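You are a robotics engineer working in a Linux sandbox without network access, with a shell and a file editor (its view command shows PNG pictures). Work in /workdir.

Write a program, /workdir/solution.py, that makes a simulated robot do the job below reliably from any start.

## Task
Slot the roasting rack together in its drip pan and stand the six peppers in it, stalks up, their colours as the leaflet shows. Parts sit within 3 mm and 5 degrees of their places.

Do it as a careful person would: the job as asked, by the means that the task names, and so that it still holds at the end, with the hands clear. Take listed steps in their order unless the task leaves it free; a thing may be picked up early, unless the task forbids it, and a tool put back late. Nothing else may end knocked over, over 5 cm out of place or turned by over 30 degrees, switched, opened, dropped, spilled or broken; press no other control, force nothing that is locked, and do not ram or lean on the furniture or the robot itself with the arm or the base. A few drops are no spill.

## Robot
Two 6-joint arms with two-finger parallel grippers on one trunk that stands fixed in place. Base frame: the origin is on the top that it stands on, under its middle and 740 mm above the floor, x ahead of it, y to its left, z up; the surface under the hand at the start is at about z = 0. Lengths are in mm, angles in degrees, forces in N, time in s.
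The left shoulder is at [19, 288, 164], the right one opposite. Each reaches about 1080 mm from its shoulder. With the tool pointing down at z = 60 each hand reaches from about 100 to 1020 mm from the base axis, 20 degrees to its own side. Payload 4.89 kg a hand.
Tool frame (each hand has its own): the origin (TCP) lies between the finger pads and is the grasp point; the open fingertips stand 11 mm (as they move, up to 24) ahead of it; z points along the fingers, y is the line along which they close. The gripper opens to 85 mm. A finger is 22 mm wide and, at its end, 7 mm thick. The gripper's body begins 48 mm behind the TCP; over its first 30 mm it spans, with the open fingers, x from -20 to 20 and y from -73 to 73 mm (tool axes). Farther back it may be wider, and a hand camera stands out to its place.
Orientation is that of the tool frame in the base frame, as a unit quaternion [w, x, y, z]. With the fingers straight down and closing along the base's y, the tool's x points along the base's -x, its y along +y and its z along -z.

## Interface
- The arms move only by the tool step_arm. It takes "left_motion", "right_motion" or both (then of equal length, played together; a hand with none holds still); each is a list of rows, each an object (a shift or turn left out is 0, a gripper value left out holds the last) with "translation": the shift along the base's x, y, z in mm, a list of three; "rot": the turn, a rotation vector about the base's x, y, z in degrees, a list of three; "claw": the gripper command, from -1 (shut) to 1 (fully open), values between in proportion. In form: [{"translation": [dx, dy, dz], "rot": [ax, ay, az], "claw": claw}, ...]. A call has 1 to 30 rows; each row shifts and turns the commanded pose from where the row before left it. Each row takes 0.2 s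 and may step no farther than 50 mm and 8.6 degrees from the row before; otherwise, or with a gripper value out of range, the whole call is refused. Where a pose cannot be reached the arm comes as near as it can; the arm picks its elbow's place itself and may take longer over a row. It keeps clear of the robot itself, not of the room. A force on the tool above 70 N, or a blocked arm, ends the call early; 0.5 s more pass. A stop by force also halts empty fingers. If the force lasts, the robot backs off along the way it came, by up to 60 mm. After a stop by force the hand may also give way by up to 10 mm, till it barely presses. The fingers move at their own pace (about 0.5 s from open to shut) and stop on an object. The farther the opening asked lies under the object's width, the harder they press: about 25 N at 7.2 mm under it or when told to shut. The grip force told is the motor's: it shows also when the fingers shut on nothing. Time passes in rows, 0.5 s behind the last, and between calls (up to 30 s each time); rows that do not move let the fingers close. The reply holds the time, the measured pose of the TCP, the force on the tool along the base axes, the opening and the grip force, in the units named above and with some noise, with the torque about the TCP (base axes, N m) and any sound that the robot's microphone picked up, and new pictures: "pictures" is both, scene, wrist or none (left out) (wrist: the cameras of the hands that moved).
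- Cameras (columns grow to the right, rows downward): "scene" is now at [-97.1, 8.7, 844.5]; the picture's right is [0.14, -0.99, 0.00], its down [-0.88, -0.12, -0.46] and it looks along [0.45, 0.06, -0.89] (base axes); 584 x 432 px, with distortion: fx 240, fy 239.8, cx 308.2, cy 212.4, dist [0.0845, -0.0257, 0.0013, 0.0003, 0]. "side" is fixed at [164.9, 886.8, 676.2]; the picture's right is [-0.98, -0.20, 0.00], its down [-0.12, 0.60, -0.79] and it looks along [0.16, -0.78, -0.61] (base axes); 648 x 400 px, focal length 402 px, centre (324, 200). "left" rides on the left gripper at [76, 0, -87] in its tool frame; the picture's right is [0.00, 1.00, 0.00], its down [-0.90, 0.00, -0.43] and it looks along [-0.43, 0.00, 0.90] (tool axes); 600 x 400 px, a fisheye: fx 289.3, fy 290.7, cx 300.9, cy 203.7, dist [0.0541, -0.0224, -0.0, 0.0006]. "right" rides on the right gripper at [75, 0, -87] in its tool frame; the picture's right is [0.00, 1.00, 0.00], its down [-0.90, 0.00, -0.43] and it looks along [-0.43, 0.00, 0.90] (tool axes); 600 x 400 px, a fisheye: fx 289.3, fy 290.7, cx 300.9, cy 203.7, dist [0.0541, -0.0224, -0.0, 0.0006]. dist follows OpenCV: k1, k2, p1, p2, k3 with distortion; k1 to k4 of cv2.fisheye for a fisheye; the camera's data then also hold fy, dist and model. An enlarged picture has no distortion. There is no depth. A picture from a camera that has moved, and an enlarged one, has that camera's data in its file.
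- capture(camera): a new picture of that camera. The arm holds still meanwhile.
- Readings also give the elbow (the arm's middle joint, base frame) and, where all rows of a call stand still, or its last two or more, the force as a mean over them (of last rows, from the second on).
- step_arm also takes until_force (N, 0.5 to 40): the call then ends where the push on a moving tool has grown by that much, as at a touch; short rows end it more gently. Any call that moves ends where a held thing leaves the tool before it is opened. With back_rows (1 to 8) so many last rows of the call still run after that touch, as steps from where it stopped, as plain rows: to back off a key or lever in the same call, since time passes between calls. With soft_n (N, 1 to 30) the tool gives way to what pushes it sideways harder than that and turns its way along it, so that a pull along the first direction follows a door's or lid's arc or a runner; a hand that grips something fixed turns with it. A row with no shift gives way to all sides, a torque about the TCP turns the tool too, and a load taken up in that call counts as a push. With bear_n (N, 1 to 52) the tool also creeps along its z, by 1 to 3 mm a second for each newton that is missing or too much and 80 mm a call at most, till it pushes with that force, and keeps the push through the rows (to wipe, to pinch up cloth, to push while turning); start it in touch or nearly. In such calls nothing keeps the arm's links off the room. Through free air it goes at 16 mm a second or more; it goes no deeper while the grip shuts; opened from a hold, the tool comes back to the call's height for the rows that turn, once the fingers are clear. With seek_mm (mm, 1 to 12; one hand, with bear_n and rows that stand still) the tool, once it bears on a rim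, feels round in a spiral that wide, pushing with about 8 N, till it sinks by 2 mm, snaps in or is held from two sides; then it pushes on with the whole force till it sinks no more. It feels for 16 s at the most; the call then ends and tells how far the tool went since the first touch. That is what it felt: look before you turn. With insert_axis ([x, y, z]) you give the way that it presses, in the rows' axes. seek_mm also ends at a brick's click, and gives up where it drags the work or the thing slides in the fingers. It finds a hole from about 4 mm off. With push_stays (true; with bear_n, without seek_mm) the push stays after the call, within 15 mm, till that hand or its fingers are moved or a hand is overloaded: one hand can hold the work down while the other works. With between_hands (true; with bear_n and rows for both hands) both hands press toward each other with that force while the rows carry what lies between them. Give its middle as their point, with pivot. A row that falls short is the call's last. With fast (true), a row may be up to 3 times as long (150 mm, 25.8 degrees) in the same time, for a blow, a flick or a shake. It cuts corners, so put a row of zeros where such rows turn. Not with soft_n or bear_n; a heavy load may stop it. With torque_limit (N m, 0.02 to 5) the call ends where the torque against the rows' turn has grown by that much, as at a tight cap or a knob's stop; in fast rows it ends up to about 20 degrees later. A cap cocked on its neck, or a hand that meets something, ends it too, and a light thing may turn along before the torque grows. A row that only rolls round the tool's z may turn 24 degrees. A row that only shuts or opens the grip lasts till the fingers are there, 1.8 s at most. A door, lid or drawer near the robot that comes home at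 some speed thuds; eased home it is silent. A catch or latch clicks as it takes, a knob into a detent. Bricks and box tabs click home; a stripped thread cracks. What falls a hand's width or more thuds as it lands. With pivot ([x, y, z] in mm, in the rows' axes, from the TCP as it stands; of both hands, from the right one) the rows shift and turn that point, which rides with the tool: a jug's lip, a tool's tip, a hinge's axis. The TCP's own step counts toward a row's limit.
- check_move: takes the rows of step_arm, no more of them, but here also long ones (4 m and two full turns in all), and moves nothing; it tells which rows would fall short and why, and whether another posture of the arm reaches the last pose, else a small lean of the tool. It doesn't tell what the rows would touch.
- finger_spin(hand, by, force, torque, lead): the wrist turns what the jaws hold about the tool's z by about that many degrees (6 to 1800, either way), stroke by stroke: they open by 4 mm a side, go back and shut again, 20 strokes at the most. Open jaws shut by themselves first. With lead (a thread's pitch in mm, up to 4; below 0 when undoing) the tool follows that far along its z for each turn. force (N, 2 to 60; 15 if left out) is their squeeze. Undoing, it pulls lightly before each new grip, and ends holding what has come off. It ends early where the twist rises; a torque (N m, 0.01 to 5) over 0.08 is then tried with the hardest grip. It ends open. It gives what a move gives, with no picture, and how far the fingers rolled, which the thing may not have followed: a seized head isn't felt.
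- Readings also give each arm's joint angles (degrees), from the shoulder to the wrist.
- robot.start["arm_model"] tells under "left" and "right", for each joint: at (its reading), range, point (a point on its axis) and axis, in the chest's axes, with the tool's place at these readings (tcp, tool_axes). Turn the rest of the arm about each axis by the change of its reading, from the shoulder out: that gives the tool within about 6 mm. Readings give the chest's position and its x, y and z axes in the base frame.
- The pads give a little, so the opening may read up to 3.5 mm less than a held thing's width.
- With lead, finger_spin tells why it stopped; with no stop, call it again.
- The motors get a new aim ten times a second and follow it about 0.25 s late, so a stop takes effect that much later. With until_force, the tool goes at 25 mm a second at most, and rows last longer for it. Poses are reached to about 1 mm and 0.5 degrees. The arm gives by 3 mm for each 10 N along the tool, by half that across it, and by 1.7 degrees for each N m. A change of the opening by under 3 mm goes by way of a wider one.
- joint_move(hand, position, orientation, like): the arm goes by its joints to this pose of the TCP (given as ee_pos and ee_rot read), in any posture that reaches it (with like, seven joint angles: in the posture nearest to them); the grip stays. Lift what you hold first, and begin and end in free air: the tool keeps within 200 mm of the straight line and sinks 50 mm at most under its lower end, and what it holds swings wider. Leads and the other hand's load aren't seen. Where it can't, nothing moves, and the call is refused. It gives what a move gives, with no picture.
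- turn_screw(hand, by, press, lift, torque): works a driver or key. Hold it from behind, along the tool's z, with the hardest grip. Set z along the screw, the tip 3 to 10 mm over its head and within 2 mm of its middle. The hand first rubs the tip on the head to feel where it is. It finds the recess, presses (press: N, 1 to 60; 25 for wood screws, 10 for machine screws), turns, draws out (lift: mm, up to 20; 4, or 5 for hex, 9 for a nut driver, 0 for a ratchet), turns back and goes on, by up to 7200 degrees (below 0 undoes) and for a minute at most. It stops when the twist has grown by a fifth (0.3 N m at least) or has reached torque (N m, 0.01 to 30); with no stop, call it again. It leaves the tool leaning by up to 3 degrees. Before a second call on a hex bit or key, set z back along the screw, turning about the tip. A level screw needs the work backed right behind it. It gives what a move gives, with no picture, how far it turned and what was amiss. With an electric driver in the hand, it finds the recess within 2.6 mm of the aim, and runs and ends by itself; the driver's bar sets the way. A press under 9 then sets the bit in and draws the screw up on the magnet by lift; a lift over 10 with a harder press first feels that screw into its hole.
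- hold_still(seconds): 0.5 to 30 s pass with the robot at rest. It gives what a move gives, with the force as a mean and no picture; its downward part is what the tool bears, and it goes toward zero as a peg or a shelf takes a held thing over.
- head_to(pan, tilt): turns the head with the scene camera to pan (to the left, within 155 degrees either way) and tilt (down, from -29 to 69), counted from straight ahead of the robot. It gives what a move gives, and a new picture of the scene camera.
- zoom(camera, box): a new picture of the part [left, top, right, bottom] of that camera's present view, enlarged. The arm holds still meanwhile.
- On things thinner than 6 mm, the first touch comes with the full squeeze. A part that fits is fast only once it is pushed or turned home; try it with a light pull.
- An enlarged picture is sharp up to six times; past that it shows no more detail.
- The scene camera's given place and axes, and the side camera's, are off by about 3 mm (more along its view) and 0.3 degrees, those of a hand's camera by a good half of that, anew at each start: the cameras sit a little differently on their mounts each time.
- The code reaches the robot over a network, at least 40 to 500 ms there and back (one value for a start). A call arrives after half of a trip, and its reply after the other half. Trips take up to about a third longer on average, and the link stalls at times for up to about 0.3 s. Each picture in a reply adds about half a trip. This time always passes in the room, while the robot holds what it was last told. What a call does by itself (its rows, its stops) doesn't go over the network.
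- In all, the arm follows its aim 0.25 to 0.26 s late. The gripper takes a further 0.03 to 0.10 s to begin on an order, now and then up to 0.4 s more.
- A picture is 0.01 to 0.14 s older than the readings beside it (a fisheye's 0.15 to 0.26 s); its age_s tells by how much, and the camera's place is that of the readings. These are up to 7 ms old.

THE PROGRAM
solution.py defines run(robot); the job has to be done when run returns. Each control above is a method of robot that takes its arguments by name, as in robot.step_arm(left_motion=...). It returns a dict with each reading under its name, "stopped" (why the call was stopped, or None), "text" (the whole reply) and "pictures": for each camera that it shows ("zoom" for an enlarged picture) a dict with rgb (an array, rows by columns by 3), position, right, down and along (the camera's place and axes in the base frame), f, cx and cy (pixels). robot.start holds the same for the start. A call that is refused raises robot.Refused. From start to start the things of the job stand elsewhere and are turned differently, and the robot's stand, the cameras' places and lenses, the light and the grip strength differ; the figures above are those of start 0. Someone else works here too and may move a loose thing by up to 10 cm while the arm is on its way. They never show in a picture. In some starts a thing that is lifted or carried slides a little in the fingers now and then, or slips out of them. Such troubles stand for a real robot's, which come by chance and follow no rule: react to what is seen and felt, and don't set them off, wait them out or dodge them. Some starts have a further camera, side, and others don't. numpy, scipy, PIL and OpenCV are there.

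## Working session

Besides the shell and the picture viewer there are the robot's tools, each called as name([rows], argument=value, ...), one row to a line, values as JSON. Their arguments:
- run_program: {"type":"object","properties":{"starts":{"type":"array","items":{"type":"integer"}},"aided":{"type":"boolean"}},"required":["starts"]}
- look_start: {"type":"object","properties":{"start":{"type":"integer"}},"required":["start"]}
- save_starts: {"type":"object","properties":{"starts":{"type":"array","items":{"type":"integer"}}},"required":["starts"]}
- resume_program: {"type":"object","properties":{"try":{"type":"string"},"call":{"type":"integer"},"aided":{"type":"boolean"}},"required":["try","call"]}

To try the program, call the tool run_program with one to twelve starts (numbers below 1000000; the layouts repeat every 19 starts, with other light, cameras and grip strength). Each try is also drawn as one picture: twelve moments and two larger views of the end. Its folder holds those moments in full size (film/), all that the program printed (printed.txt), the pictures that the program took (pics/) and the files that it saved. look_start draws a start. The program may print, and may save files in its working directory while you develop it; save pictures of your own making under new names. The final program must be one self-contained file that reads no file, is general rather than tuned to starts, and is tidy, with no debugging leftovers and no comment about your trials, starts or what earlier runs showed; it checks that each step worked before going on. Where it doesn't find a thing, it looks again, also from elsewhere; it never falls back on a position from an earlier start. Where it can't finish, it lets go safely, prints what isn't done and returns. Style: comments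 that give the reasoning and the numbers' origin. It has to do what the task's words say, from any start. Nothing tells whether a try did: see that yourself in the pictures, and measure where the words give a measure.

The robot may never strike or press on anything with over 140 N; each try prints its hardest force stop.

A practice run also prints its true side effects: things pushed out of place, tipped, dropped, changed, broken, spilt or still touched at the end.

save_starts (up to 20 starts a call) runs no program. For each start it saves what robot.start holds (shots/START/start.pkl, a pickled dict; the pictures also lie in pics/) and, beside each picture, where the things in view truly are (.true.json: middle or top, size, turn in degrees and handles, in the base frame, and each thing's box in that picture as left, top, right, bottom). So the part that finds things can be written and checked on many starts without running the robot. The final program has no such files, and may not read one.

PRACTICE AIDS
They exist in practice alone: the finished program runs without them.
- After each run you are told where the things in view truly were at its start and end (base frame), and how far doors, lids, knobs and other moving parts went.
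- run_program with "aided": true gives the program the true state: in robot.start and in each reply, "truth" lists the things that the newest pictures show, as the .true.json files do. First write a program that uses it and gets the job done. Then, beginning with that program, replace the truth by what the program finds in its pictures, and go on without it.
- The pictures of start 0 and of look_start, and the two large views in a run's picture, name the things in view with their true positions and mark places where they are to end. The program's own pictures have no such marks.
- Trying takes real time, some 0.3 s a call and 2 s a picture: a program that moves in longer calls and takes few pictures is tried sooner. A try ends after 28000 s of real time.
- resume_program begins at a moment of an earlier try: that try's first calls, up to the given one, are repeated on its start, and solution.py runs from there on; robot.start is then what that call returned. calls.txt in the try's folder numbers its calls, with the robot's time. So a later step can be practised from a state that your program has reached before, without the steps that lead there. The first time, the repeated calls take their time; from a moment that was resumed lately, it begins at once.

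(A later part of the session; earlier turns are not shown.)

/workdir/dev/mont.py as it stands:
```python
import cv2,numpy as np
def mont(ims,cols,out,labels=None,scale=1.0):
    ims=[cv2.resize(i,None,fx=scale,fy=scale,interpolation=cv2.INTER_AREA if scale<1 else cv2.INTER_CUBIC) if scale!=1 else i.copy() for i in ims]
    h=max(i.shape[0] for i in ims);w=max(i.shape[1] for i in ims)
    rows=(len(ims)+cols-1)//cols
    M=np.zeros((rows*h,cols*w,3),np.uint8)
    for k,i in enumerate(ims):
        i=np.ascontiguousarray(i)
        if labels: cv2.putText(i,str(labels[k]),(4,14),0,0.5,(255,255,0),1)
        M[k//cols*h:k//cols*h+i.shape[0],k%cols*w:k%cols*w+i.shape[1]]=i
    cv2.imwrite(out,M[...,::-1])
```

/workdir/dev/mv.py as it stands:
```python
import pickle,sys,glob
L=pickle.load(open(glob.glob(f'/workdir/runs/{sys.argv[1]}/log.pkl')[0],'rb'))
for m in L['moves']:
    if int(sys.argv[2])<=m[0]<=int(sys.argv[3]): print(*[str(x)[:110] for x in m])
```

```bash
cd /workdir && python3 dev/mv.py 019_start113 360 395 | cut -c1-150; sed -n 60,140p runs/019_start109/log.txt | cut -c1-170
```

```text
361 988.0 right 30 None [335.7, 348.7, 169.3] 24.0 [0.8, -0.8, 0.5] None [-47.4, -5.1, 0.0, 128.0, 68.9, 79.2, 129.6] [50.2, 37.3, 0.0, 87.5, 157.3, 5
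362 989.1 right 2 None [335.6, 348.7, 169.3] 24.0 [0.0, 0.1, -0.3] None [-47.4, -5.1, 0.0, 128.0, 68.9, 79.2, 129.6] [50.2, 37.3, 0.0, 87.5, 157.3, 52
365 991.3 right 2 None [336.4, 349.2, 169.1] 24.0 [0.2, 0.2, 0.3] None [-47.4, -5.1, 0.0, 128.0, 68.9, 79.2, 129.6] [50.1, 37.4, 0.0, 87.4, 157.2, 52.
366 993.9 right 9 8.0 [331.7, 367.8, 152.6] 24.0 [0.4, -0.1, -0.1] None [-47.4, -5.1, 0.0, 128.0, 68.9, 79.2, 129.6] [51.5, 40.5, 0.0, 84.9, 158.6, 53
367 995.8 right 6 8.0 [326.5, 379.9, 141.9] 24.0 [-0.3, 0.2, -0.2] None [-47.4, -5.1, 0.0, 128.0, 68.9, 79.2, 129.6] [52.4, 42.4, 0.0, 83.4, 159.5, 53
368 997.2 right 3 8.0 [326.9, 386.1, 135.6] 24.0 [0.8, -0.9, -0.2] None [-47.4, -5.1, 0.0, 128.0, 68.9, 79.2, 129.6] [52.8, 43.5, 0.0, 82.1, 159.0, 54
369 999.2 right 4 None [326.3, 385.6, 134.9] 4.3 [-1.8, -2.3, -0.1] None [-47.2, -5.2, 0.0, 127.8, 69.0, 79.4, 129.7] [52.8, 43.4, 0.0, 81.9, 158.2, 5
370 1000.9 left 4 None [298.5, 414.3, 154.1] 36.3 [0.4, 0.3, 0.8] None [-47.6, -5.4, 0.0, 128.1, 68.8, 79.0, 129.4] [52.8, 43.5, 0.0, 82.1, 159.1, 54.
371 1002.5 left 4 None [298.5, 414.3, 154.1] 39.5 [0.4, 0.5, 0.4] None [-47.6, -5.4, 0.0, 128.1, 68.8, 79.0, 129.4] [52.8, 43.5, 0.0, 82.1, 159.1, 54.
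372 1004.4 left 6 None [318.4, 450.2, 183.3] 39.5 [0.0, 0.0, 0.1] None [-49.1, -2.6, 0.0, 120.7, 64.0, 80.2, 128.5] [52.8, 43.5, 0.0, 82.1, 159.1, 54.
374 1011.4 left 29 None [362.7, 346.8, 512.3] 85.1 [0.3, 0.0, 0.4] None [-11.6, -21.9, 0.0, 82.0, 60.3, 90.4, 0.8] [52.8, 43.5, 0.0, 82.1, 159.1, 54.5
376 1016.1 right 18 None [270.1, 241.1, 125.8] 19.7 [4.0, 5.0, 0.4] None [-11.5, -21.9, 0.0, 82.0, 60.3, 90.4, 0.8] [61.3, 31.4, 0.0, 82.6, 114.3, 90.
378 1023.3 left 28 None [337.4, 323.4, 232.9] 85.1 [-0.4, 0.5, -0.1] None [-21.2, -7.5, 0.0, 114.6, 62.2, 76.5, -166.5] [61.6, 31.6, 0.0, 82.5, 114.4,
379 1024.5 left 2 None [337.4, 323.4, 232.9] 85.1 [0.3, 0.0, -0.4] None [-21.2, -7.5, 0.0, 114.6, 62.2, 76.5, -166.5] [61.6, 31.6, 0.0, 82.5, 114.4, 9
380 1025.6 right 2 None [269.6, 241.4, 124.2] 23.1 [2.1, 7.4, -0.1] None [-21.2, -7.5, 0.0, 114.6, 62.2, 76.5, -166.5] [61.6, 31.6, 0.0, 82.5, 114.4, 
384 1040.2 left 28 None [361.1, 346.7, 512.2] 85.1 [-0.8, 0.3, -0.6] None [-12.0, -22.3, 0.0, 82.2, 60.2, 89.9, 0.5] [61.4, 31.4, 0.0, 82.8, 114.5, 90
386 1048.1 right 27 None [237.3, 429.9, 94.3] 4.2 [0.5, 0.2, -0.5] None [-12.0, -22.2, 0.0, 82.3, 60.2, 89.9, 0.2] [69.3, 60.2, 0.0, 35.5, 95.4, 89.8,
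387 1050.3 right 4 None [237.7, 430.7, 74.7] 4.2 [-0.6, 0.2, 1.4] None [-12.0, -22.2, 0.0, 82.3, 60.2, 89.9, 0.2] [69.2, 60.4, 0.0, 38.1, 98.7, 89.6, 
388 1051.6 right 3 8.0 [238.2, 430.7, 68.2] 4.2 [-0.2, 0.8, 2.0] None [-12.0, -22.2, 0.0, 82.3, 60.2, 89.9, 0.2] [69.2, 60.8, 0.0, 38.2, 99.1, 89.6, -
389 1053.0 right 3 8.0 [236.8, 431.7, 61.4] 4.2 [-0.2, 0.2, 2.4] None [-12.0, -22.2, 0.0, 82.3, 60.2, 89.9, 0.2] [69.3, 61.3, 0.0, 38.2, 99.3, 89.5, -
390 1055.5 right 16 4.0 [237.0, 431.0, 51.7] 4.2 [-0.1, -0.4, -0.6] stopped in row 9 (right hand): the force on the tool changed by as much as was ask
391 1057.1 right 4 None [237.1, 431.0, 51.8] 10.3 [-0.3, -0.2, 0.6] None [-12.0, -22.2, 0.0, 82.3, 60.2, 89.9, 0.2] [69.4, 61.8, 0.0, 38.6, 100.1, 89.
392 1058.8 right 4 None [237.1, 431.0, 51.8] 23.8 [0.1, -0.2, -0.8] None [-12.0, -22.2, 0.0, 82.3, 60.2, 89.9, 0.2] [69.4, 61.8, 0.0, 38.6, 100.1, 89.
393 1060.8 right 6 None [236.8, 431.1, 102.0] 23.8 [0.0, 0.1, -0.5] None [-12.0, -22.2, 0.0, 82.3, 60.2, 89.9, 0.2] [69.4, 60.2, 0.0, 34.2, 94.1, 89.8
395 1069.5 right 30 None [361.7, -347.5, 511.2] 85.2 [-1.1, 0.3, 0.4] None [-12.0, -22.2, 0.0, 82.3, 60.2, 89.9, 0.2] [-11.9, -22.1, 0.0, 82.2, 60.1, 
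  321 #189      touch f4 short 2.6 [0.2, -0.9, -0.4]
  322 #192      fit127(1) measure end s0.67 n249 moved[-0.3  0.0  0.0] 0.1deg err[-1.1  0.2  0.2] yaw0.0 lean0.1/1
  322 #192    lower True height 0.2 w=4.0
  329 #198      fit130 sits end s0.70 n294 moved[0.7 0.3 0.3] err[-0.2  0.2  0.3] yaw0.0 lean0.1/0
  329 #198  ==> accept end True
  339 #200  take rail right cost 8 at [239.0 461.9  25.9] tip [ 0.0  0.0 17.9] dir [  0.0   0.0 -10.0]  cpu 104
  350 #206      fit131 take rail s0.84 n170 moved[-0.5  1.4 -0.0] !!err[-1.6  2.2 -0.1] yaw-0.0 lean0.1/0
  350 #206 Setback: the rail has shifted too far for this grasp.
  350 #206  take rail right cost 17 at [238.4 463.2  25.9] tip [15.0  0.0 17.9] dir [  0.0   0.0 -10.0]  cpu 109
  358 #211      fit132 take rail s0.85 n162 moved[ 0.1 -0.3 -0.0] err[-1.5  1.9 -0.1] yaw-0.0 lean0.4/0
  365 #215      creep False [ 0.1 -0.7 -0.5] [ 0.1 -0.1  0.1]
  366 #216    gripped w=4.1
  368 #217  insert right rail
  382 #225      fit135(1) measure rail s0.70 n237 moved[-0.3 -0.2  0.2] 0.5deg err[-0.4  0.1  0.1] yaw0.1 lean0.3/0
  390 #230      creep False [ 0.0 -0.2 -0.3] [-0.0 -0.2 -0.0]
  396 #231      touch f4 short 5.2 [0.0, -0.9, 0.4]
  397 #234      fit138(1) measure rail s0.79 n176 moved[-0.2 -0.1 -0.3] 0.2deg err[-0.7  0.5 -0.6] yaw0.1 lean0.2/0
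  397 #234    lower True height -0.6 w=4.1
  404 #240      fit141 sits rail s0.86 n202 moved[-0.4  0.0 -0.5] err[-0.8  0.2 -0.5] yaw0.1 lean1.4/0
  404 #240  ==> accept rail True
  419 #242  take rail left cost 56 at [190.6 464.5  25.9] tip [-32.1  -0.0  26.2] dir [ 8.7  0.0 -5.0]  cpu 125
  424 #247      fit142 take rail s0.70 n186 moved[ 0.2 -0.5 -0.1] err[-1.2 -0.0 -0.2] yaw-0.1 lean2.1/0
  431 #251      creep False [ 0.7  0.6 -0.1] [ 0.1  0.3 -0.1]
  432 #252    gripped w=4.1
  434 #253  hand_over left rail
  465 #263      fit153(15) measure rail s0.51 n176 moved[-7.3  2.5 -5.1] 12.4deg err[-2.1  0.0  0.8] yaw0.1 lean36.2/36
  465 #263  take rail right cost 15 at [213.9 303.0 137.8] tip [ 1.2  0.0 12.6] dir [-5.0 -0.0 -8.7]  cpu 137
  484 #269      fit159(15) measure rail s0.49 n158 moved[ 0.3  0.1 -0.1] 2.1deg err[-1.7  0.2  0.7] yaw-1.0 lean34.8/36
  494 #273      creep False [-0.6 -1.2  0.2] [ 0.1 -0.1 -0.1]
  496 #274    gripped w=4.0
  501 #277  insert right rail
  522 #288      fit173 follow_pan pan s0.54 n606 moved[2.0 0.1 0.0] err[ 0.6  1.0 -0.5] yaw-0.2 lean0.0/0
  522 #288      fit183(15) measure rail s0.37 n225 moved[ 9.5 -3.8 -6.6] 38.2deg err[-0.6 -0.6 -2.4] yaw-7.7 lean38.0/34
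  522 #288 Setback: the pictures do not show how the rail lies in the hand.
  532 #290  insert right rail
  545 #300      fit190 follow_pan pan s0.46 n576 moved[ 2.8 -0.8  0.0] err[ 0.4  0.2 -0.5] yaw0.6 lean0.0/0
  545 #300      fit194(3) measure rail s0.63 n182 moved[-6.3  2.8  5.0] 26.0deg !!err[-15.6   6.4   7.7] yaw-0.1 lean25.3/25
  557 #306      creep False [ 0.2 -0.2  0.5] [ 0.1  0.2 -0.2]
  564 #307      touch f4 short 6.7 [-0.4, 0.1, 1.1]
  565 #310      fit197(1) measure rail s0.62 n197 moved[ 1.2 -0.5 -0.5] 7.9deg !!err[-15.5   6.6  -1.9] yaw-0.3 lean8.1/8
  568 #311      touch f4 short 5.1 [0.3, 0.1, -0.2]
  569 #314      fit200(1) measure rail s0.67 n202 moved[ 4.3 -1.7  0.7] 0.3deg !!err[-10.9   4.7  -1.8] yaw-0.2 lean8.5/8
  574 #318      fit203(1) measure rail s0.72 n226 moved[10.1 -4.4  2.6] 3.0deg err[-1.2  0.3 -0.2] yaw-0.3 lean11.5/11
  574 #318    lower False height 0.8 w=3.9
  582 #322      fit204 follow_pan pan s0.67 n670 moved[-1.5  0.7  0.0] err[-1.1  0.9 -0.5] yaw0.4 lean0.0/0
  582 #322      fit206(1) measure rail s0.68 n231 moved[ 0.0 -0.1 -0.3] 0.2deg err[-0.7  0.1 -0.5] yaw-0.1 lean11.2/11
  590 #327      creep False [ 0.8 -0.2 -0.3] [-0.4 -0.2 -0.0]
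  597 #328      touch f4 short 2.5 [-0.9, -0.4, -0.9]
  598 #331      fit209(1) measure rail s0.75 n180 moved[-0.1 -0.1  0.2] 0.1deg err[-1.5  0.5  0.1] yaw0.5 lean0.4/1
  598 #331    lower True height 0.1 w=3.9
  606 #337      fit212 sits rail s0.81 n218 moved[-0.0  0.0 -0.1] err[-1.6  0.4 -0.1] yaw0.4 lean1.3/0
  606 #337  ==> accept rail True
  614 #339  take plate left cost 0 at [340.7 456.7  13.4] tip [0.0 0.0 7.4] dir [  0.0   0.0 -10.0]  cpu 169
  623 #345      fit213 take plate s0.71 n799 moved[ 0.2 -0.4 -0.3] err[-1.1  0.3  0.1] yaw-0.1 lean0.0/0
  631 #349      creep False [-0.5  1.7 -0.2] [-0.0 -0.1 -0.2]
  632 #350    gripped w=5.9
  634 #351  insert left plate
  650 #359      fit216(1) measure plate s0.67 n835 moved[ 0.1 -0.0  0.3] 0.1deg err[-1.0  0.7  0.1] yaw0.4 lean0.2/0
  658 #364      creep False [ 0.1 -0.0  0.3] [-0.5  0.4 -0.1]
  663 #365      touch f4 short 6.3 [0.0, -0.4, -3.1]
  664 #368      fit219(1) measure plate s0.71 n741 moved[-0.4  0.3  0.1] 0.4deg err[-1.4  0.8  0.4] yaw0.5 lean0.1/0
  664 #368    lower True height 0.4 w=5.9
  673 #374      fit222 sits plate s0.71 n863 moved[-0.4  0.0  0.2] err[-1.5  0.9  0.2] yaw0.5 lean0.1/0
  673 #374  ==> accept plate True
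  686 #376  take yellow pepper left cost 0 at [ 226.7 -118.8   22.9] tip [-4.2  0.0 59.8] dir [-7.1  0.0 -7.1]  cpu 189
  694 #381      fit223 take yellow pepper s0.75 n94 moved[-0.3 -0.4  0.7] !!err[-2.5 -0.2 -0.4] yaw-0.1 lean82.8/84
  700 #385      creep False [-0.1 -0.7 -0.4] [ 0.0 -0.3 -0.2]
  702 #386    gripped w=31.7
  704 #387  insert left yellow pepper
  730 #397      fit226(1) measure yellow pepper s0.60 n66 moved[-1.5 -1.0  5.9] 5.5deg !!err[-1.5 -0.8  4.0] yaw0.0 lean5.5/1
  730 #397 Setback: the yellow pepper has slid too far to be seated from here.
  734 #398  lay_down left yellow pepper
  761 #410      fit227(1) measure yellow pepper s0.79 n53 moved[-5.6 -1.6 -1.6] 5.6deg err[-2.0  1.0 -0.3] yaw7.8 lean77.6/79
  765 #413      creep False [-0.7 -0.5  0.4] [ 0.0 -0.1  0.3]
  769 #414      touch f4 short 3.5 [-1.0, -1.1, 0.7]
  783 #419  take yellow pepper left cost 0 at [ 226.7 -118.8   22.9] tip [-4.2  0.0 59.8] dir [-7.1  0.0 -7.1]  cpu 209
  785 #424      fit228 take yellow pepper s0.75 n94 moved[-0.6  2.0  0.4] err[-1.8  0.2 -0.7] yaw-0.2 lean82.3/83
  792 #428      creep False [-0.2 -0.2  0.4] [ 0.0 -0.1 -0.2]
  793 #429    gripped w=31.4
  795 #430  insert left yellow pepper
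  821 #440      fit231(1) measure yellow pepper s0.59 n71 moved[-1.6 -0.6  5.7] 5.7deg !!err[-1.8 -1.3  3.9] yaw0.0 lean6.1/1
```

```bash
cd /workdir && python3 dev/rp.py 019_start113 228 229 237
```

```text
228 measure<measure rail s0.55 -> 0.55 220
229 measure<measure rail s0.56 -> 0.56 157
237 measure<measure rail s0.24 -> 0.24 250
```

View /tmp/o.png

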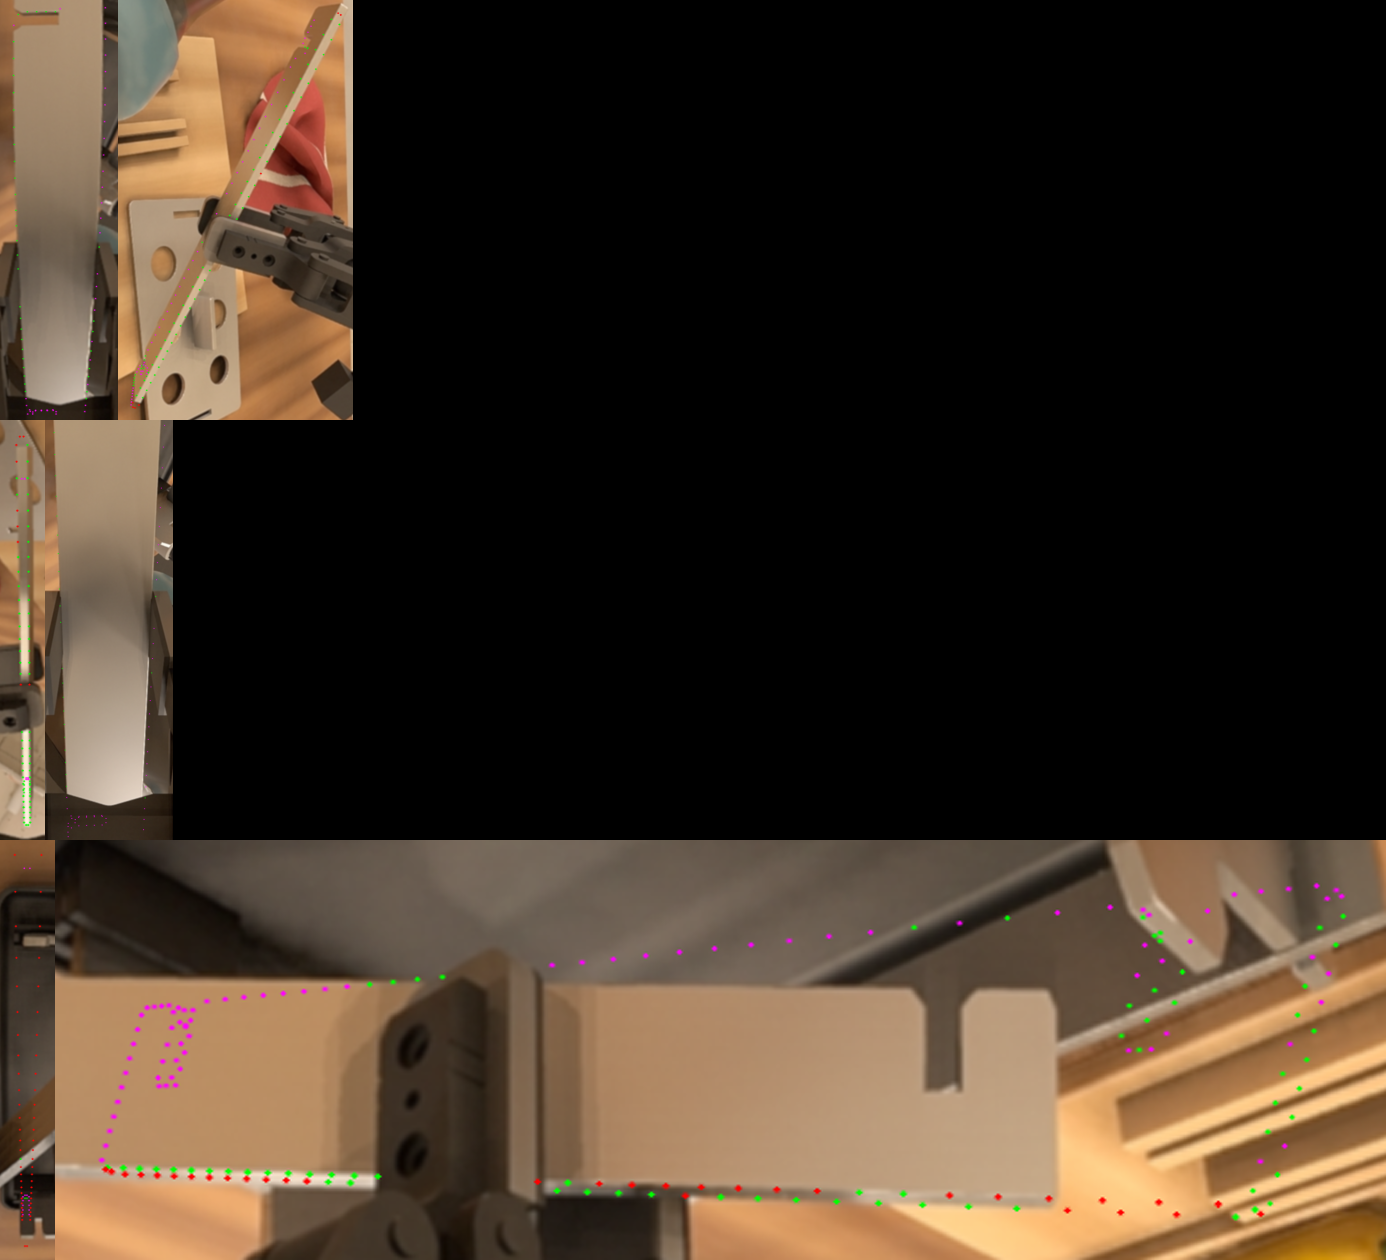

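```bash
cd /workdir && sed -n 141,200p runs/019_start109/log.txt | cut -c1-170; for s in 103 105 106 107 108 111; do echo == $s; grep -B4 -A7 "slid too far for this hand-over" runs/019_start$s/log.txt | cut -c1-170; done
```

```text
  821 #440 Setback: the yellow pepper has slid too far to be seated from here.
  827 #442  lay_down left yellow pepper
  856 #454      fit232(1) measure yellow pepper s0.64 n79 moved[-3.6 -2.5 -0.9] 5.8deg err[-0.5 -0.0  0.3] yaw6.7 lean81.8/79
  861 #457      creep False [ 0.3 -0.1 -0.6] [ 0.2  0.2 -0.3]
  865 #458      touch f4 short 2.9 [-0.5, 0.8, 1.2]
  878 #463  take yellow pepper left cost 0 at [ 226.7 -118.8   22.9] tip [-4.2  0.0 59.8] dir [-7.1  0.0 -7.1]  cpu 231
  881 #468      fit233 take yellow pepper s0.76 n100 moved[-1.4 -0.5  0.1] err[-1.7  0.6 -1.0] yaw-0.8 lean82.8/83
  888 #472      creep False [-0.3  0.4 -0.4] [0.1 0.2 0.1]
  890 #473    gripped w=31.5
  892 #474  insert left yellow pepper
  917 #484      fit236(1) measure yellow pepper s0.63 n70 moved[-1.4 -2.1  6.4] 6.2deg !!err[-1.8 -1.7  5.0] yaw0.0 lean6.4/1
  917 #484 Setback: the yellow pepper has slid too far to be seated from here.
  922 #485  lay_down left yellow pepper
  947 #497      fit237(1) measure yellow pepper s0.74 n58 moved[-6.2 -2.1 -2.3] 7.2deg err[-2.1  1.0 -0.2] yaw-0.8 lean76.4/78
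  952 #500      creep False [ 0.0  0.3 -0.4] [-0.1  0.2 -0.1]
  956 #501      touch f4 short 4.0 [0.0, 0.3, 0.8]
  970 #506  take yellow pepper left cost 0 at [ 226.7 -118.8   22.9] tip [-4.2  0.0 59.8] dir [-7.1  0.0 -7.1]  cpu 251
  972 #511      fit238 take yellow pepper s0.75 n90 moved[-1.2 -0.3  0.2] !!err[-2.4 -0.1 -0.9] yaw-1.2 lean82.1/83
  979 #515      creep False [-0.9 -0.3  1.5] [ 0.1 -0.1 -0.1]
  980 #516    gripped w=31.6
  982 #517  insert left yellow pepper
 1007 #524 Setback: the right hand was stopped: it fell short.
 1010 #526  insert left yellow pepper
 1041 #538      fit241(1) measure yellow pepper s0.56 n70 moved[-1.5  0.8  5.2] 3.7deg !!err[-1.8 -0.9  2.1] yaw0.0 lean3.2/1
 1041 #538 Setback: the yellow pepper has slid too far to be seated from here.
 1047 #540  lay_down left yellow pepper
 1074 #552      fit242(1) measure yellow pepper s0.75 n57 moved[-4.4 -1.2 -0.9] 3.4deg !!err[-2.4  1.1 -0.3] yaw2.5 lean79.4/80
 1079 #555      creep False [ 0.3 -0.3 -1.2] [ 0.5 -0.2 -0.4]
 1082 #556      touch f4 short 4.4 [0.0, 0.2, 0.2]
 1096 #561  take yellow pepper left cost 0 at [ 226.7 -118.8   22.9] tip [-4.2  0.0 59.8] dir [-7.1  0.0 -7.1]  cpu 280
 1099 #566      fit243 take yellow pepper s0.77 n98 moved[0.9 0.0 0.2] !!err[-2.4  0.2 -0.9] yaw-1.0 lean82.4/83
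 1106 #570      creep False [-0.4 -0.8 -0.2] [-0.0 -0.2  0.0]
 1107 #571    gripped w=31.6
 1109 #572  put_down left yellow pepper
 1109 #572  lay_down left yellow pepper
 1117 #580      fit244(1) measure yellow pepper s0.84 n52 moved[-0.1  0.7  0.2] 0.6deg err[-2.2  0.6  0.1] yaw9.6 lean82.8/84
 1121 #583      creep False [ 0.5 -0.5 -0.0] [-0.0  0.1  0.3]
 1125 #584      touch f4 short 3.3 [0.7, -0.3, -0.4]
 1138 #589  take yellow pepper left cost 0 at [ 226.7 -118.8   22.9] tip [-4.2  0.0 59.8] dir [-7.1  0.0 -7.1]  cpu 287
 1140 #594      fit245 take yellow pepper s0.77 n92 moved[ 0.3 -0.6  0.3] !!err[-2.9  0.6 -0.8] yaw-0.4 lean82.4/83
 1147 #598      creep False [0.7 1.3 0.2] [ 0.0 -0.0 -0.0]
 1148 #599    gripped w=32.1
 1150 #600  insert left yellow pepper
 1173 #609      fit248(1) measure yellow pepper s0.72 n59 moved[-0.3  0.4  1.8] 1.3deg err[-0.4  0.4  0.6] yaw0.0 lean1.3/3
 1186 #617      creep False [-0.2 -0.1 -0.3] [-0.1  0.3  0.3]
 1186 #617    lower True height 6.8 w=32.1
 1192 #623      fit251 sits yellow pepper s0.78 n56 moved[-0.1  0.1 -1.1] err[-0.4  0.3 -1.1] yaw0.0 lean1.1/1
 1192 #623  ==> accept yellow pepper True
 1201 #625  take green pepper left cost 0 at [ 342.6 -115.8   22.5] tip [-4.2  0.0 59.8] dir [-7.1  0.0 -7.1]  cpu 298
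 1209 #630      fit252 take green pepper s0.62 n98 moved[ 3.7  0.4 -0.4] err[ 1.3  0.6 -1.9] yaw26.2 lean84.1/84
 1216 #634      creep False [-0.0  0.6  0.3] [-0.1 -0.0 -0.0]
 1218 #635    gripped w=31.9
 1220 #636  insert left green pepper
 1248 #646      fit255(1) measure green pepper s0.84 n57 moved[-0.9 -0.8  0.5] 1.2deg err[-1.0  0.4  0.2] yaw0.0 lean1.3/1
 1260 #654      creep False [ 1.3  0.0 -0.6] [-0.0 -0.1 -0.2]
 1260 #654    lower True height 6.3 w=31.9
 1266 #660      fit258 sits green pepper s0.73 n49 moved[-0.1 -0.1 -0.6] err[-0.6  0.1 -0.6] yaw0.0 lean1.2/1
 1266 #660  ==> accept green pepper True
 1292 #663  take red pepper left cost 5 at [ 344.3 -169.4   21.9] tip [-5.2  0.0 61.0] dir [-8.7  0.0 -5.0]  cpu 327
 1298 #668      fit259 take red pepper s0.72 n158 moved[-1.3  1.3  0.1] !!err[-3.0  0.8 -2.0] yaw-23.1 lean84.3/84
== 103
  416 #193      creep False [ 0.2 -0.1  0.4] [0.2 0.2 0.1]
  418 #194    gripped w=4.0
  420 #195  hand_over left rail
  437 #203      fit106(1) measure rail s0.69 n201 moved[-4.9 12.0 -8.8] 15.5deg err[ 0.1 -0.1 -0.3] yaw0.6 lean62.0/62
  437 #203 Setback: the rail has slid too far for this hand-over.
  445 #207  hand_over left rail
  466 #217      fit107(1) measure rail s0.72 n201 moved[-2.3 -0.8 -3.2] 1.7deg err[-0.9 -0.7 -1.2] yaw0.2 lean25.1/25
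  466 #217  take rail right cost 0 at [300.1 399.3 136.8] tip [0.0 0.0 7.4] dir [  0.0   0.0 -10.0]  cpu 122
  473 #222      fit108(1) measure rail s0.66 n129 moved[0.3 0.3 0.1] 0.1deg err[-0.6 -0.5 -1.1] yaw0.2 lean25.0/25
  481 #226      creep False [ 0.1  0.5 -0.0] [-0.1  0.0 -0.0]
  483 #227    gripped w=3.7
  488 #230  insert right rail
== 105
  432 #202      creep False [-0.5  0.5 -0.5] [-0.3 -0.1  0.0]
  434 #203    gripped w=4.2
  436 #204  hand_over left rail
  451 #212      fit117(1) measure rail s0.61 n201 moved[-3.7  9.7 -7.9] 13.8deg err[-0.4  0.1 -0.3] yaw-0.1 lean49.5/50
  451 #212 Setback: the rail has slid too far for this hand-over.
  460 #216  hand_over left rail
  481 #226      fit118(1) measure rail s0.64 n204 moved[-0.4 -0.1 -0.3] 0.2deg err[ 0.1  0.2 -0.9] yaw0.2 lean44.1/44
  481 #226  take rail right cost 0 at [300.1 399.2 140.1] tip [0.0 0.0 7.4] dir [  0.0   0.0 -10.0]  cpu 128
  490 #231      fit119(1) measure rail s0.57 n145 moved[0.7 0.8 0.2] 0.2deg err[ 0.7  0.9 -0.7] yaw0.3 lean43.9/44
  498 #235      creep False [ 0.3 -0.4  0.6] [ 0.0 -0.2  0.2]
  500 #236    gripped w=3.9
  505 #239  insert right rail
== 106
  392 #192      creep False [-1.7 -0.1 -0.1] [ 0.0  0.2 -0.1]
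  394 #193    gripped w=3.9
  396 #194  hand_over left rail
  419 #203      fit110(5) measure rail s0.74 n240 moved[-24.1  13.9 -63.0] 36.3deg err[ 0.0  0.9 -0.6] yaw0.1 lean27.9/28
  419 #203 Setback: the rail has slid too far for this hand-over.
  428 #207  hand_over left rail
  462 #219      fit111(1) measure rail s0.64 n245 moved[ 1.2  0.5 -0.4] 0.9deg err[ 1.5  0.1 -0.4] yaw0.3 lean45.5/45
  462 #219  take rail right cost 0 at [300.5 299.1 140.6] tip [0.0 0.0 7.4] dir [  0.0   0.0 -10.0]  cpu 125
  469 #224      fit112(15) measure rail s0.55 n170 moved[-1.1 -0.4  0.4] 0.2deg err[ 0.4 -0.4 -0.0] yaw0.1 lean45.4/45
  481 #228      creep False [ 0.1  0.7 -0.3] [ 0.1 -0.2 -0.2]
  483 #229    gripped w=4.0
  488 #232  insert right rail
== 107
  500 #198      creep False [-0.8  0.2 -0.8] [-0.1  0.0  0.3]
  502 #199    gripped w=4.3
  504 #200  hand_over left rail
  529 #208      fit111(1) measure rail s0.62 n218 moved[-4.2 11.0 -8.1] 13.1deg err[-0.3  1.4 -0.3] yaw0.5 lean60.1/60
  529 #208 Setback: the rail has slid too far for this hand-over.
  538 #212  hand_over left rail
  571 #222      fit112(1) measure rail s0.74 n209 moved[-0.2  1.1  0.5] 0.6deg err[-0.1  2.1 -0.3] yaw-0.3 lean23.4/24
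  571 #222  take rail right cost 25 at [378.9 402.1 139.7] tip [15.6  0.0 20.6] dir [-2.6  0.0 -9.7]  cpu 171
  584 #228      fit113(1) measure rail s0.69 n160 moved[-0.1  0.3  1.3] 0.1deg !!err[-0.1  2.5  0.9] yaw-0.4 lean23.4/24
  594 #232      creep False [-0.8 -1.5  0.8] [-0.3  0.1  0.0]
  596 #233    gripped w=4.1
  602 #236  hand_over right rail
== 108
  394 #191      creep False [ 0.0 -0.0  0.0] [-0.0 -0.0 -0.0]
  396 #192    gripped w=4.0
  398 #193  hand_over left rail
  412 #201      fit106(1) measure rail s0.65 n228 moved[-5.6 12.7 -9.6] 14.0deg err[-0.3  1.1 -1.0] yaw0.3 lean61.2/61
  412 #201 Setback: the rail has slid too far for this hand-over.
  420 #205  hand_over left rail
  439 #215      fit107(1) measure rail s0.71 n166 moved[1.3 0.9 2.9] 1.7deg err[-0.0  1.2  1.5] yaw1.1 lean38.6/40
  439 #215  take rail right cost 0 at [301.0 401.2 143.5] tip [0.0 0.0 7.4] dir [  0.0   0.0 -10.0]  cpu 122
  445 #220      fit108(1) measure rail s0.75 n148 moved[-0.1  1.6  0.0] 1.1deg !!err[0.9 2.9 1.5] yaw0.5 lean39.3/40
  452 #224      creep False [-0.6 -0.4  0.2] [-0.2  0.2 -0.0]
  454 #225    gripped w=4.0
  459 #228  insert right rail
== 111
  447 #232      creep False [-0.3  0.2  0.7] [ 0.1 -0.0 -0.3]
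  449 #233    gripped w=4.0
  451 #234  hand_over left rail
  467 #242      fit130(1) measure rail s0.70 n195 moved[ -3.5   3.3 -10.1] 11.0deg err[ 1.1  1.0 -0.2] yaw-0.4 lean24.4/24
  467 #242 Setback: the rail has slid too far for this hand-over.
  469 #243  hand_over left rail
  490 #253      fit131(1) measure rail s0.65 n206 moved[-0.3  0.0 -1.1] 0.7deg err[-0.4  0.4 -0.5] yaw-0.3 lean53.9/54
  490 #253  take rail right cost 8 at [297.6 399.4 137.5] tip [ 0.6  0.0 10.1] dir [-2.6 -0.0 -9.7]  cpu 135
  498 #258      fit132(1) measure rail s0.68 n131 moved[ 0.0 -0.1 -0.0] 0.5deg err[-0.4  0.4 -0.5] yaw0.0 lean53.5/54
  505 #262      creep False [-1.2 -0.6 -0.6] [-0.0 -0.1 -0.0]
  507 #263    gripped w=4.0
  512 #266  insert right rail
```

```bash
cd /workdir && grep -h "measure" runs/019_start*/log.txt | awk '{print}' | grep -E " (end|rail|plate) " | sed -E 's/ +/ /g' | awk '{for(i=1;i<=NF;i++) if($i ~ /deg$/){d=$i; sub("deg","",d); if(d+0>3) print}}' | cut -c1-150; echo; grep -c "" runs/019_start*/log.txt
```

```text
 437 #203 fit106(1) measure rail s0.69 n201 moved[-4.9 12.0 -8.8] 15.5deg err[ 0.1 -0.1 -0.3] yaw0.6 lean62.0/62
 451 #212 fit117(1) measure rail s0.61 n201 moved[-3.7 9.7 -7.9] 13.8deg err[-0.4 0.1 -0.3] yaw-0.1 lean49.5/50
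 419 #203 fit110(5) measure rail s0.74 n240 moved[-24.1 13.9 -63.0] 36.3deg err[ 0.0 0.9 -0.6] yaw0.1 lean27.9/28
 529 #208 fit111(1) measure rail s0.62 n218 moved[-4.2 11.0 -8.1] 13.1deg err[-0.3 1.4 -0.3] yaw0.5 lean60.1/60
 412 #201 fit106(1) measure rail s0.65 n228 moved[-5.6 12.7 -9.6] 14.0deg err[-0.3 1.1 -1.0] yaw0.3 lean61.2/61
 465 #263 fit153(15) measure rail s0.51 n176 moved[-7.3 2.5 -5.1] 12.4deg err[-2.1 0.0 0.8] yaw0.1 lean36.2/36
 522 #288 fit183(15) measure rail s0.37 n225 moved[ 9.5 -3.8 -6.6] 38.2deg err[-0.6 -0.6 -2.4] yaw-7.7 lean38.0/34
 545 #300 fit194(3) measure rail s0.63 n182 moved[-6.3 2.8 5.0] 26.0deg !!err[-15.6 6.4 7.7] yaw-0.1 lean25.3/25
 565 #310 fit197(1) measure rail s0.62 n197 moved[ 1.2 -0.5 -0.5] 7.9deg !!err[-15.5 6.6 -1.9] yaw-0.3 lean8.1/8
 457 #213 fit140(1) measure rail s0.68 n216 moved[ -1.3 8.6 -11.8] 12.8deg err[-0.4 1.3 -1.2] yaw0.1 lean38.4/38
 467 #242 fit130(1) measure rail s0.70 n195 moved[ -3.5 3.3 -10.1] 11.0deg err[ 1.1 1.0 -0.2] yaw-0.4 lean24.4/24
 444 #207 fit113(1) measure rail s0.72 n235 moved[-0.7 0.2 -3.3] 3.1deg err[-1.1 0.4 0.2] yaw-0.4 lean2.7/3
 910 #329 fit197(1) measure rail s0.60 n163 moved[1.0 2.6 2.6] 8.2deg !!err[-0.1 2.2 1.3] yaw0.1 lean45.9/40
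 1026 #382 fit237(15) measure rail s0.24 n250 moved[26.1 -1.1 -2.8] 20.9deg !!err[ 25.0 -26.5 0.5] yaw40.5 lean22.0/5

runs/019_start102/log.txt:159
runs/019_start103/log.txt:171
runs/019_start105/log.txt:179
runs/019_start106/log.txt:195
runs/019_start107/log.txt:201
runs/019_start108/log.txt:175
runs/019_start109/log.txt:250
runs/019_start110/log.txt:187
runs/019_start111/log.txt:194
runs/019_start112/log.txt:155
runs/019_start113/log.txt:130
runs/019_start115/log.txt:157
```

```bash
cd /workdir && for s in 102 103 105 106 107 108 109 110 111 112 113 115; do echo == $s; grep -E "take rail|measure rail|hand_over|Setback: the rail" runs/019_start$s/log.txt | grep -v "fit.* take" | sed -E 's/ +/ /g; s/err.*//; s/cpu.*//' | cut -c1-120 | tail -n +4 | head -5; done
```

```text
== 102
 365 #181 take rail right cost 26 at [230.8 401.4 25.8] tip [-30.0 0.0 17.9] dir [ 0.0 0.0 -10.0] 
 408 #202 fit108(1) measure rail s0.64 n211 moved[-0.8 -0.4 -0.6] 0.3deg 
 424 #212 fit111(1) measure rail s0.73 n155 moved[-0.5 -0.4 0.2] 0.2deg 
== 103
 400 #184 take rail left cost 60 at [204.6 461.8 25.8] tip [-46.8 -0.0 25.5] dir [ 7.7 0.0 -6.4] 
 420 #195 hand_over left rail
 437 #203 fit106(1) measure rail s0.69 n201 moved[-4.9 12.0 -8.8] 15.5deg 
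 437 #203 Setback: the rail has slid too far for this hand-over.
 445 #207 hand_over left rail
== 105
 418 #193 take rail left cost 65 at [194.4 461.2 25.9] tip [-47.1 -0.0 26.2] dir [ 8.7 0.0 -5.0] 
 436 #204 hand_over left rail
 451 #212 fit117(1) measure rail s0.61 n201 moved[-3.7 9.7 -7.9] 13.8deg 
 451 #212 Setback: the rail has slid too far for this hand-over.
 460 #216 hand_over left rail
== 106
 375 #182 take rail left cost 65 at [186.4 416.7 25.9] tip [-76.5 -0.0 13.9] dir [ 6.4 0.0 -7.7] 
 396 #194 hand_over left rail
 419 #203 fit110(5) measure rail s0.74 n240 moved[-24.1 13.9 -63.0] 36.3deg 
 419 #203 Setback: the rail has slid too far for this hand-over.
 428 #207 hand_over left rail
== 107
 477 #188 take rail left cost 61 at [190.3 455.3 25.9] tip [-61.8 -0.0 15.0] dir [ 7.7 0.0 -6.4] 
 504 #200 hand_over left rail
 529 #208 fit111(1) measure rail s0.62 n218 moved[-4.2 11.0 -8.1] 13.1deg 
 529 #208 Setback: the rail has slid too far for this hand-over.
 538 #212 hand_over left rail
== 108
 377 #182 take rail left cost 61 at [189.4 455.6 26.0] tip [-61.8 -0.0 15.0] dir [ 7.7 0.0 -6.4] 
 398 #193 hand_over left rail
 412 #201 fit106(1) measure rail s0.65 n228 moved[-5.6 12.7 -9.6] 14.0deg 
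 412 #201 Setback: the rail has slid too far for this hand-over.
 420 #205 hand_over left rail
== 109
 382 #225 fit135(1) measure rail s0.70 n237 moved[-0.3 -0.2 0.2] 0.5deg 
 397 #234 fit138(1) measure rail s0.79 n176 moved[-0.2 -0.1 -0.3] 0.2deg 
 419 #242 take rail left cost 56 at [190.6 464.5 25.9] tip [-32.1 -0.0 26.2] dir [ 8.7 0.0 -5.0] 
 434 #253 hand_over left rail
 465 #263 fit153(15) measure rail s0.51 n176 moved[-7.3 2.5 -5.1] 12.4deg 
== 110
 421 #194 take rail left cost 61 at [190.1 460.5 26.0] tip [61.8 0.0 15.0] dir [-7.7 0.0 -6.4] 
 442 #205 hand_over left rail
 457 #213 fit140(1) measure rail s0.68 n216 moved[ -1.3 8.6 -11.8] 12.8deg 
 457 #213 take rail right cost 8 at [298.6 410.3 127.8] tip [-0.6 -0.0 10.1] dir [ 2.6 0.0 -9.7] 
 466 #218 fit141(1) measure rail s0.60 n156 moved[-1.4 0.6 -3.7] 0.1deg !!
== 111
 431 #223 take rail left cost 60 at [191.5 462.7 26.0] tip [-46.8 -0.0 25.5] dir [ 7.7 0.0 -6.4] 
 451 #234 hand_over left rail
 467 #242 fit130(1) measure rail s0.70 n195 moved[ -3.5 3.3 -10.1] 11.0deg 
 467 #242 Setback: the rail has slid too far for this hand-over.
 469 #243 hand_over left rail
== 112
 405 #187 take rail right cost 26 at [227.5 419.9 25.9] tip [-30.0 0.0 17.9] dir [ 0.0 0.0 -10.0] 
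 444 #207 fit113(1) measure rail s0.72 n235 moved[-0.7 0.2 -3.3] 3.1deg 
 462 #217 fit116(1) measure rail s0.81 n170 moved[-0.0 0.0 -0.2] 0.2deg 
== 113
 388 #174 fit100(1) measure rail s0.77 n233 moved[ 0.5 0.1 -2.2] 0.3deg 
 406 #184 fit103(1) measure rail s0.77 n169 moved[-0.0 -0.0 0.7] 0.2deg 
 436 #192 take rail left cost 61 at [187.7 460.1 25.9] tip [61.8 0.0 15.0] dir [-7.7 0.0 -6.4] 
 454 #203 hand_over left rail
 461 #205 Setback: the rail has slipped out of the left hand.
== 115
 358 #185 take rail right cost 8 at [240.1 404.6 25.8] tip [ 0.0 0.0 17.9] dir [ 0.0 0.0 -10.0] 
 389 #204 fit109(1) measure rail s0.70 n245 moved[ 2.2 -0.5 0.4] 0.4deg 
 405 #214 fit112(1) measure rail s0.76 n180 moved[ 0.0 -0.2 -0.1] 0.2deg 
```

```bash
cd /workdir && python3 dev/rp.py 019_start109 226 236 248; python3 dev/mv.py 019_start109 272 290 | cut -c1-110;  python3 dev/mv.py 019_start109 517 526 | cut -c1-210
```

```text
226 measure<measure yellow pepper s0.60 -> 0.60 66
236 measure<measure yellow pepper s0.63 -> 0.63 70
248 measure<measure yellow pepper s0.72 -> 0.72 59
272 493.3 right 6 8.0 [238.2, 298.1, 149.9] 24.3 [-0.9, 0.1, 0.7] None [65.6, -45.4, 0.0, 155.9, 112.6, 140.1,
273 494.4 right 3 8.0 [231.4, 298.2, 146.0] 24.3 [0.2, 0.5, -0.7] None [65.6, -45.4, 0.0, 155.9, 112.6, 140.1,
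274 496.0 right 4 None [231.5, 298.3, 146.1] 4.0 [0.8, 1.9, 0.4] None [65.6, -45.4, 0.0, 155.9, 112.7, 140.0, 
275 497.4 left 4 None [177.3, 286.3, 173.3] 10.0 [0.0, -0.9, 0.3] None [65.6, -45.4, 0.0, 156.0, 112.7, 140.0,
276 498.9 left 4 None [177.3, 286.3, 173.2] 23.8 [0.5, 0.6, 0.6] None [65.6, -45.4, 0.0, 156.0, 112.7, 140.0, 
277 500.7 left 6 None [141.1, 271.9, 204.5] 23.8 [0.2, -0.2, 0.3] None [78.0, -41.3, 0.0, 146.4, 92.8, 138.9, 
279 507.4 left 30 None [361.6, 345.0, 511.6] 85.1 [0.1, 0.2, 0.1] None [-11.2, -21.8, 0.0, 81.9, 59.8, 90.5, -
280 508.8 left 4 None [362.3, 346.1, 513.7] 85.1 [-0.5, 0.6, -0.4] None [-11.4, -21.5, 0.0, 81.4, 59.6, 90.5, 
282 514.9 right 22 None [304.0, 224.6, 128.0] 6.3 [1.6, 4.5, 0.3] None [-11.4, -21.5, 0.0, 81.4, 59.6, 90.5, 0
284 520.0 left 16 None [377.3, 375.0, 179.5] 85.1 [-0.2, 0.5, 1.3] None [-35.5, 5.5, 0.0, 116.1, 62.6, 69.0, 1
285 521.0 left 2 None [377.3, 375.0, 179.5] 85.1 [-0.4, -0.3, -0.1] None [-35.5, 5.5, 0.0, 116.1, 62.6, 69.0, 
286 521.9 right 2 None [304.1, 224.4, 127.9] 6.3 [0.3, 3.9, -0.2] None [-35.5, 5.5, 0.0, 116.1, 62.6, 69.0, 12
289 530.3 right 5 15.0 [303.4, 224.7, 151.8] 5.5 [0.6, 3.3, -1.7] None [-35.5, 5.5, 0.0, 116.1, 62.6, 69.0, 12
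290 531.8 right 5 15.0 [301.6, 223.0, 176.3] 4.9 [-1.2, -3.7, -3.9] None [-35.5, 5.5, 0.0, 116.1, 62.5, 69.0, 
517 982.2 left 7 None [250.4, -117.1, 93.8] 31.6 [0.2, 0.4, 0.3] None [44.7, 26.4, 0.0, 96.9, 97.4, 62.0, -136.0] [-11.4, -20.9, 0.0, 80.8, 60.0, 90.4, 0.4]
519 990.8 left 30 None [264.4, 138.5, 173.9] 31.6 [0.3, -0.9, -0.9] None [47.3, 8.7, 0.0, 107.9, 76.1, 112.7, -24.3] [-11.4, -20.9, 0.0, 80.8, 60.0, 90.4, 0.4]
520 992.0 left 3 None [264.5, 138.4, 173.8] 31.6 [-0.1, 0.1, -0.2] None [47.3, 8.7, 0.0, 107.9, 76.1, 112.7, -24.3] [-11.4, -20.9, 0.0, 80.8, 60.0, 90.4, 0.4]
522 1002.3 right 30 None [174.9, -220.7, 88.8] 85.2 [0.9, 0.4, 0.3] None [47.3, 8.7, 0.0, 107.9, 76.1, 112.7, -24.3] [55.0, -10.5, 0.0, 141.5, 108.6, 118.0, -67.7]
523 1006.1 right 16 None [146.3, 42.5, 230.7] 85.2 [-0.1, 0.1, 0.3] None [47.3, 8.7, 0.0, 107.9, 76.1, 112.7, -24.3] [76.9, 2.5, 0.0, 143.8, 203.5, 118.0, -80.8]
525 1008.7 left 5 15.0 [264.5, 137.5, 199.7] 31.6 [0.4, 0.0, -1.0] None [47.4, 7.3, 0.0, 105.4, 72.2, 112.6, -24.3] [76.9, 2.5, 0.0, 143.8, 203.5, 118.0, -80.8]
526 1010.3 left 5 15.0 [264.5, 137.5, 224.9] 31.6 [-0.4, -0.3, -0.1] None [47.4, 6.0, 0.0, 102.9, 68.4, 112.6, -24.3] [76.9, 2.5, 0.0, 143.8, 203.5, 118.0, -80.8]
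```

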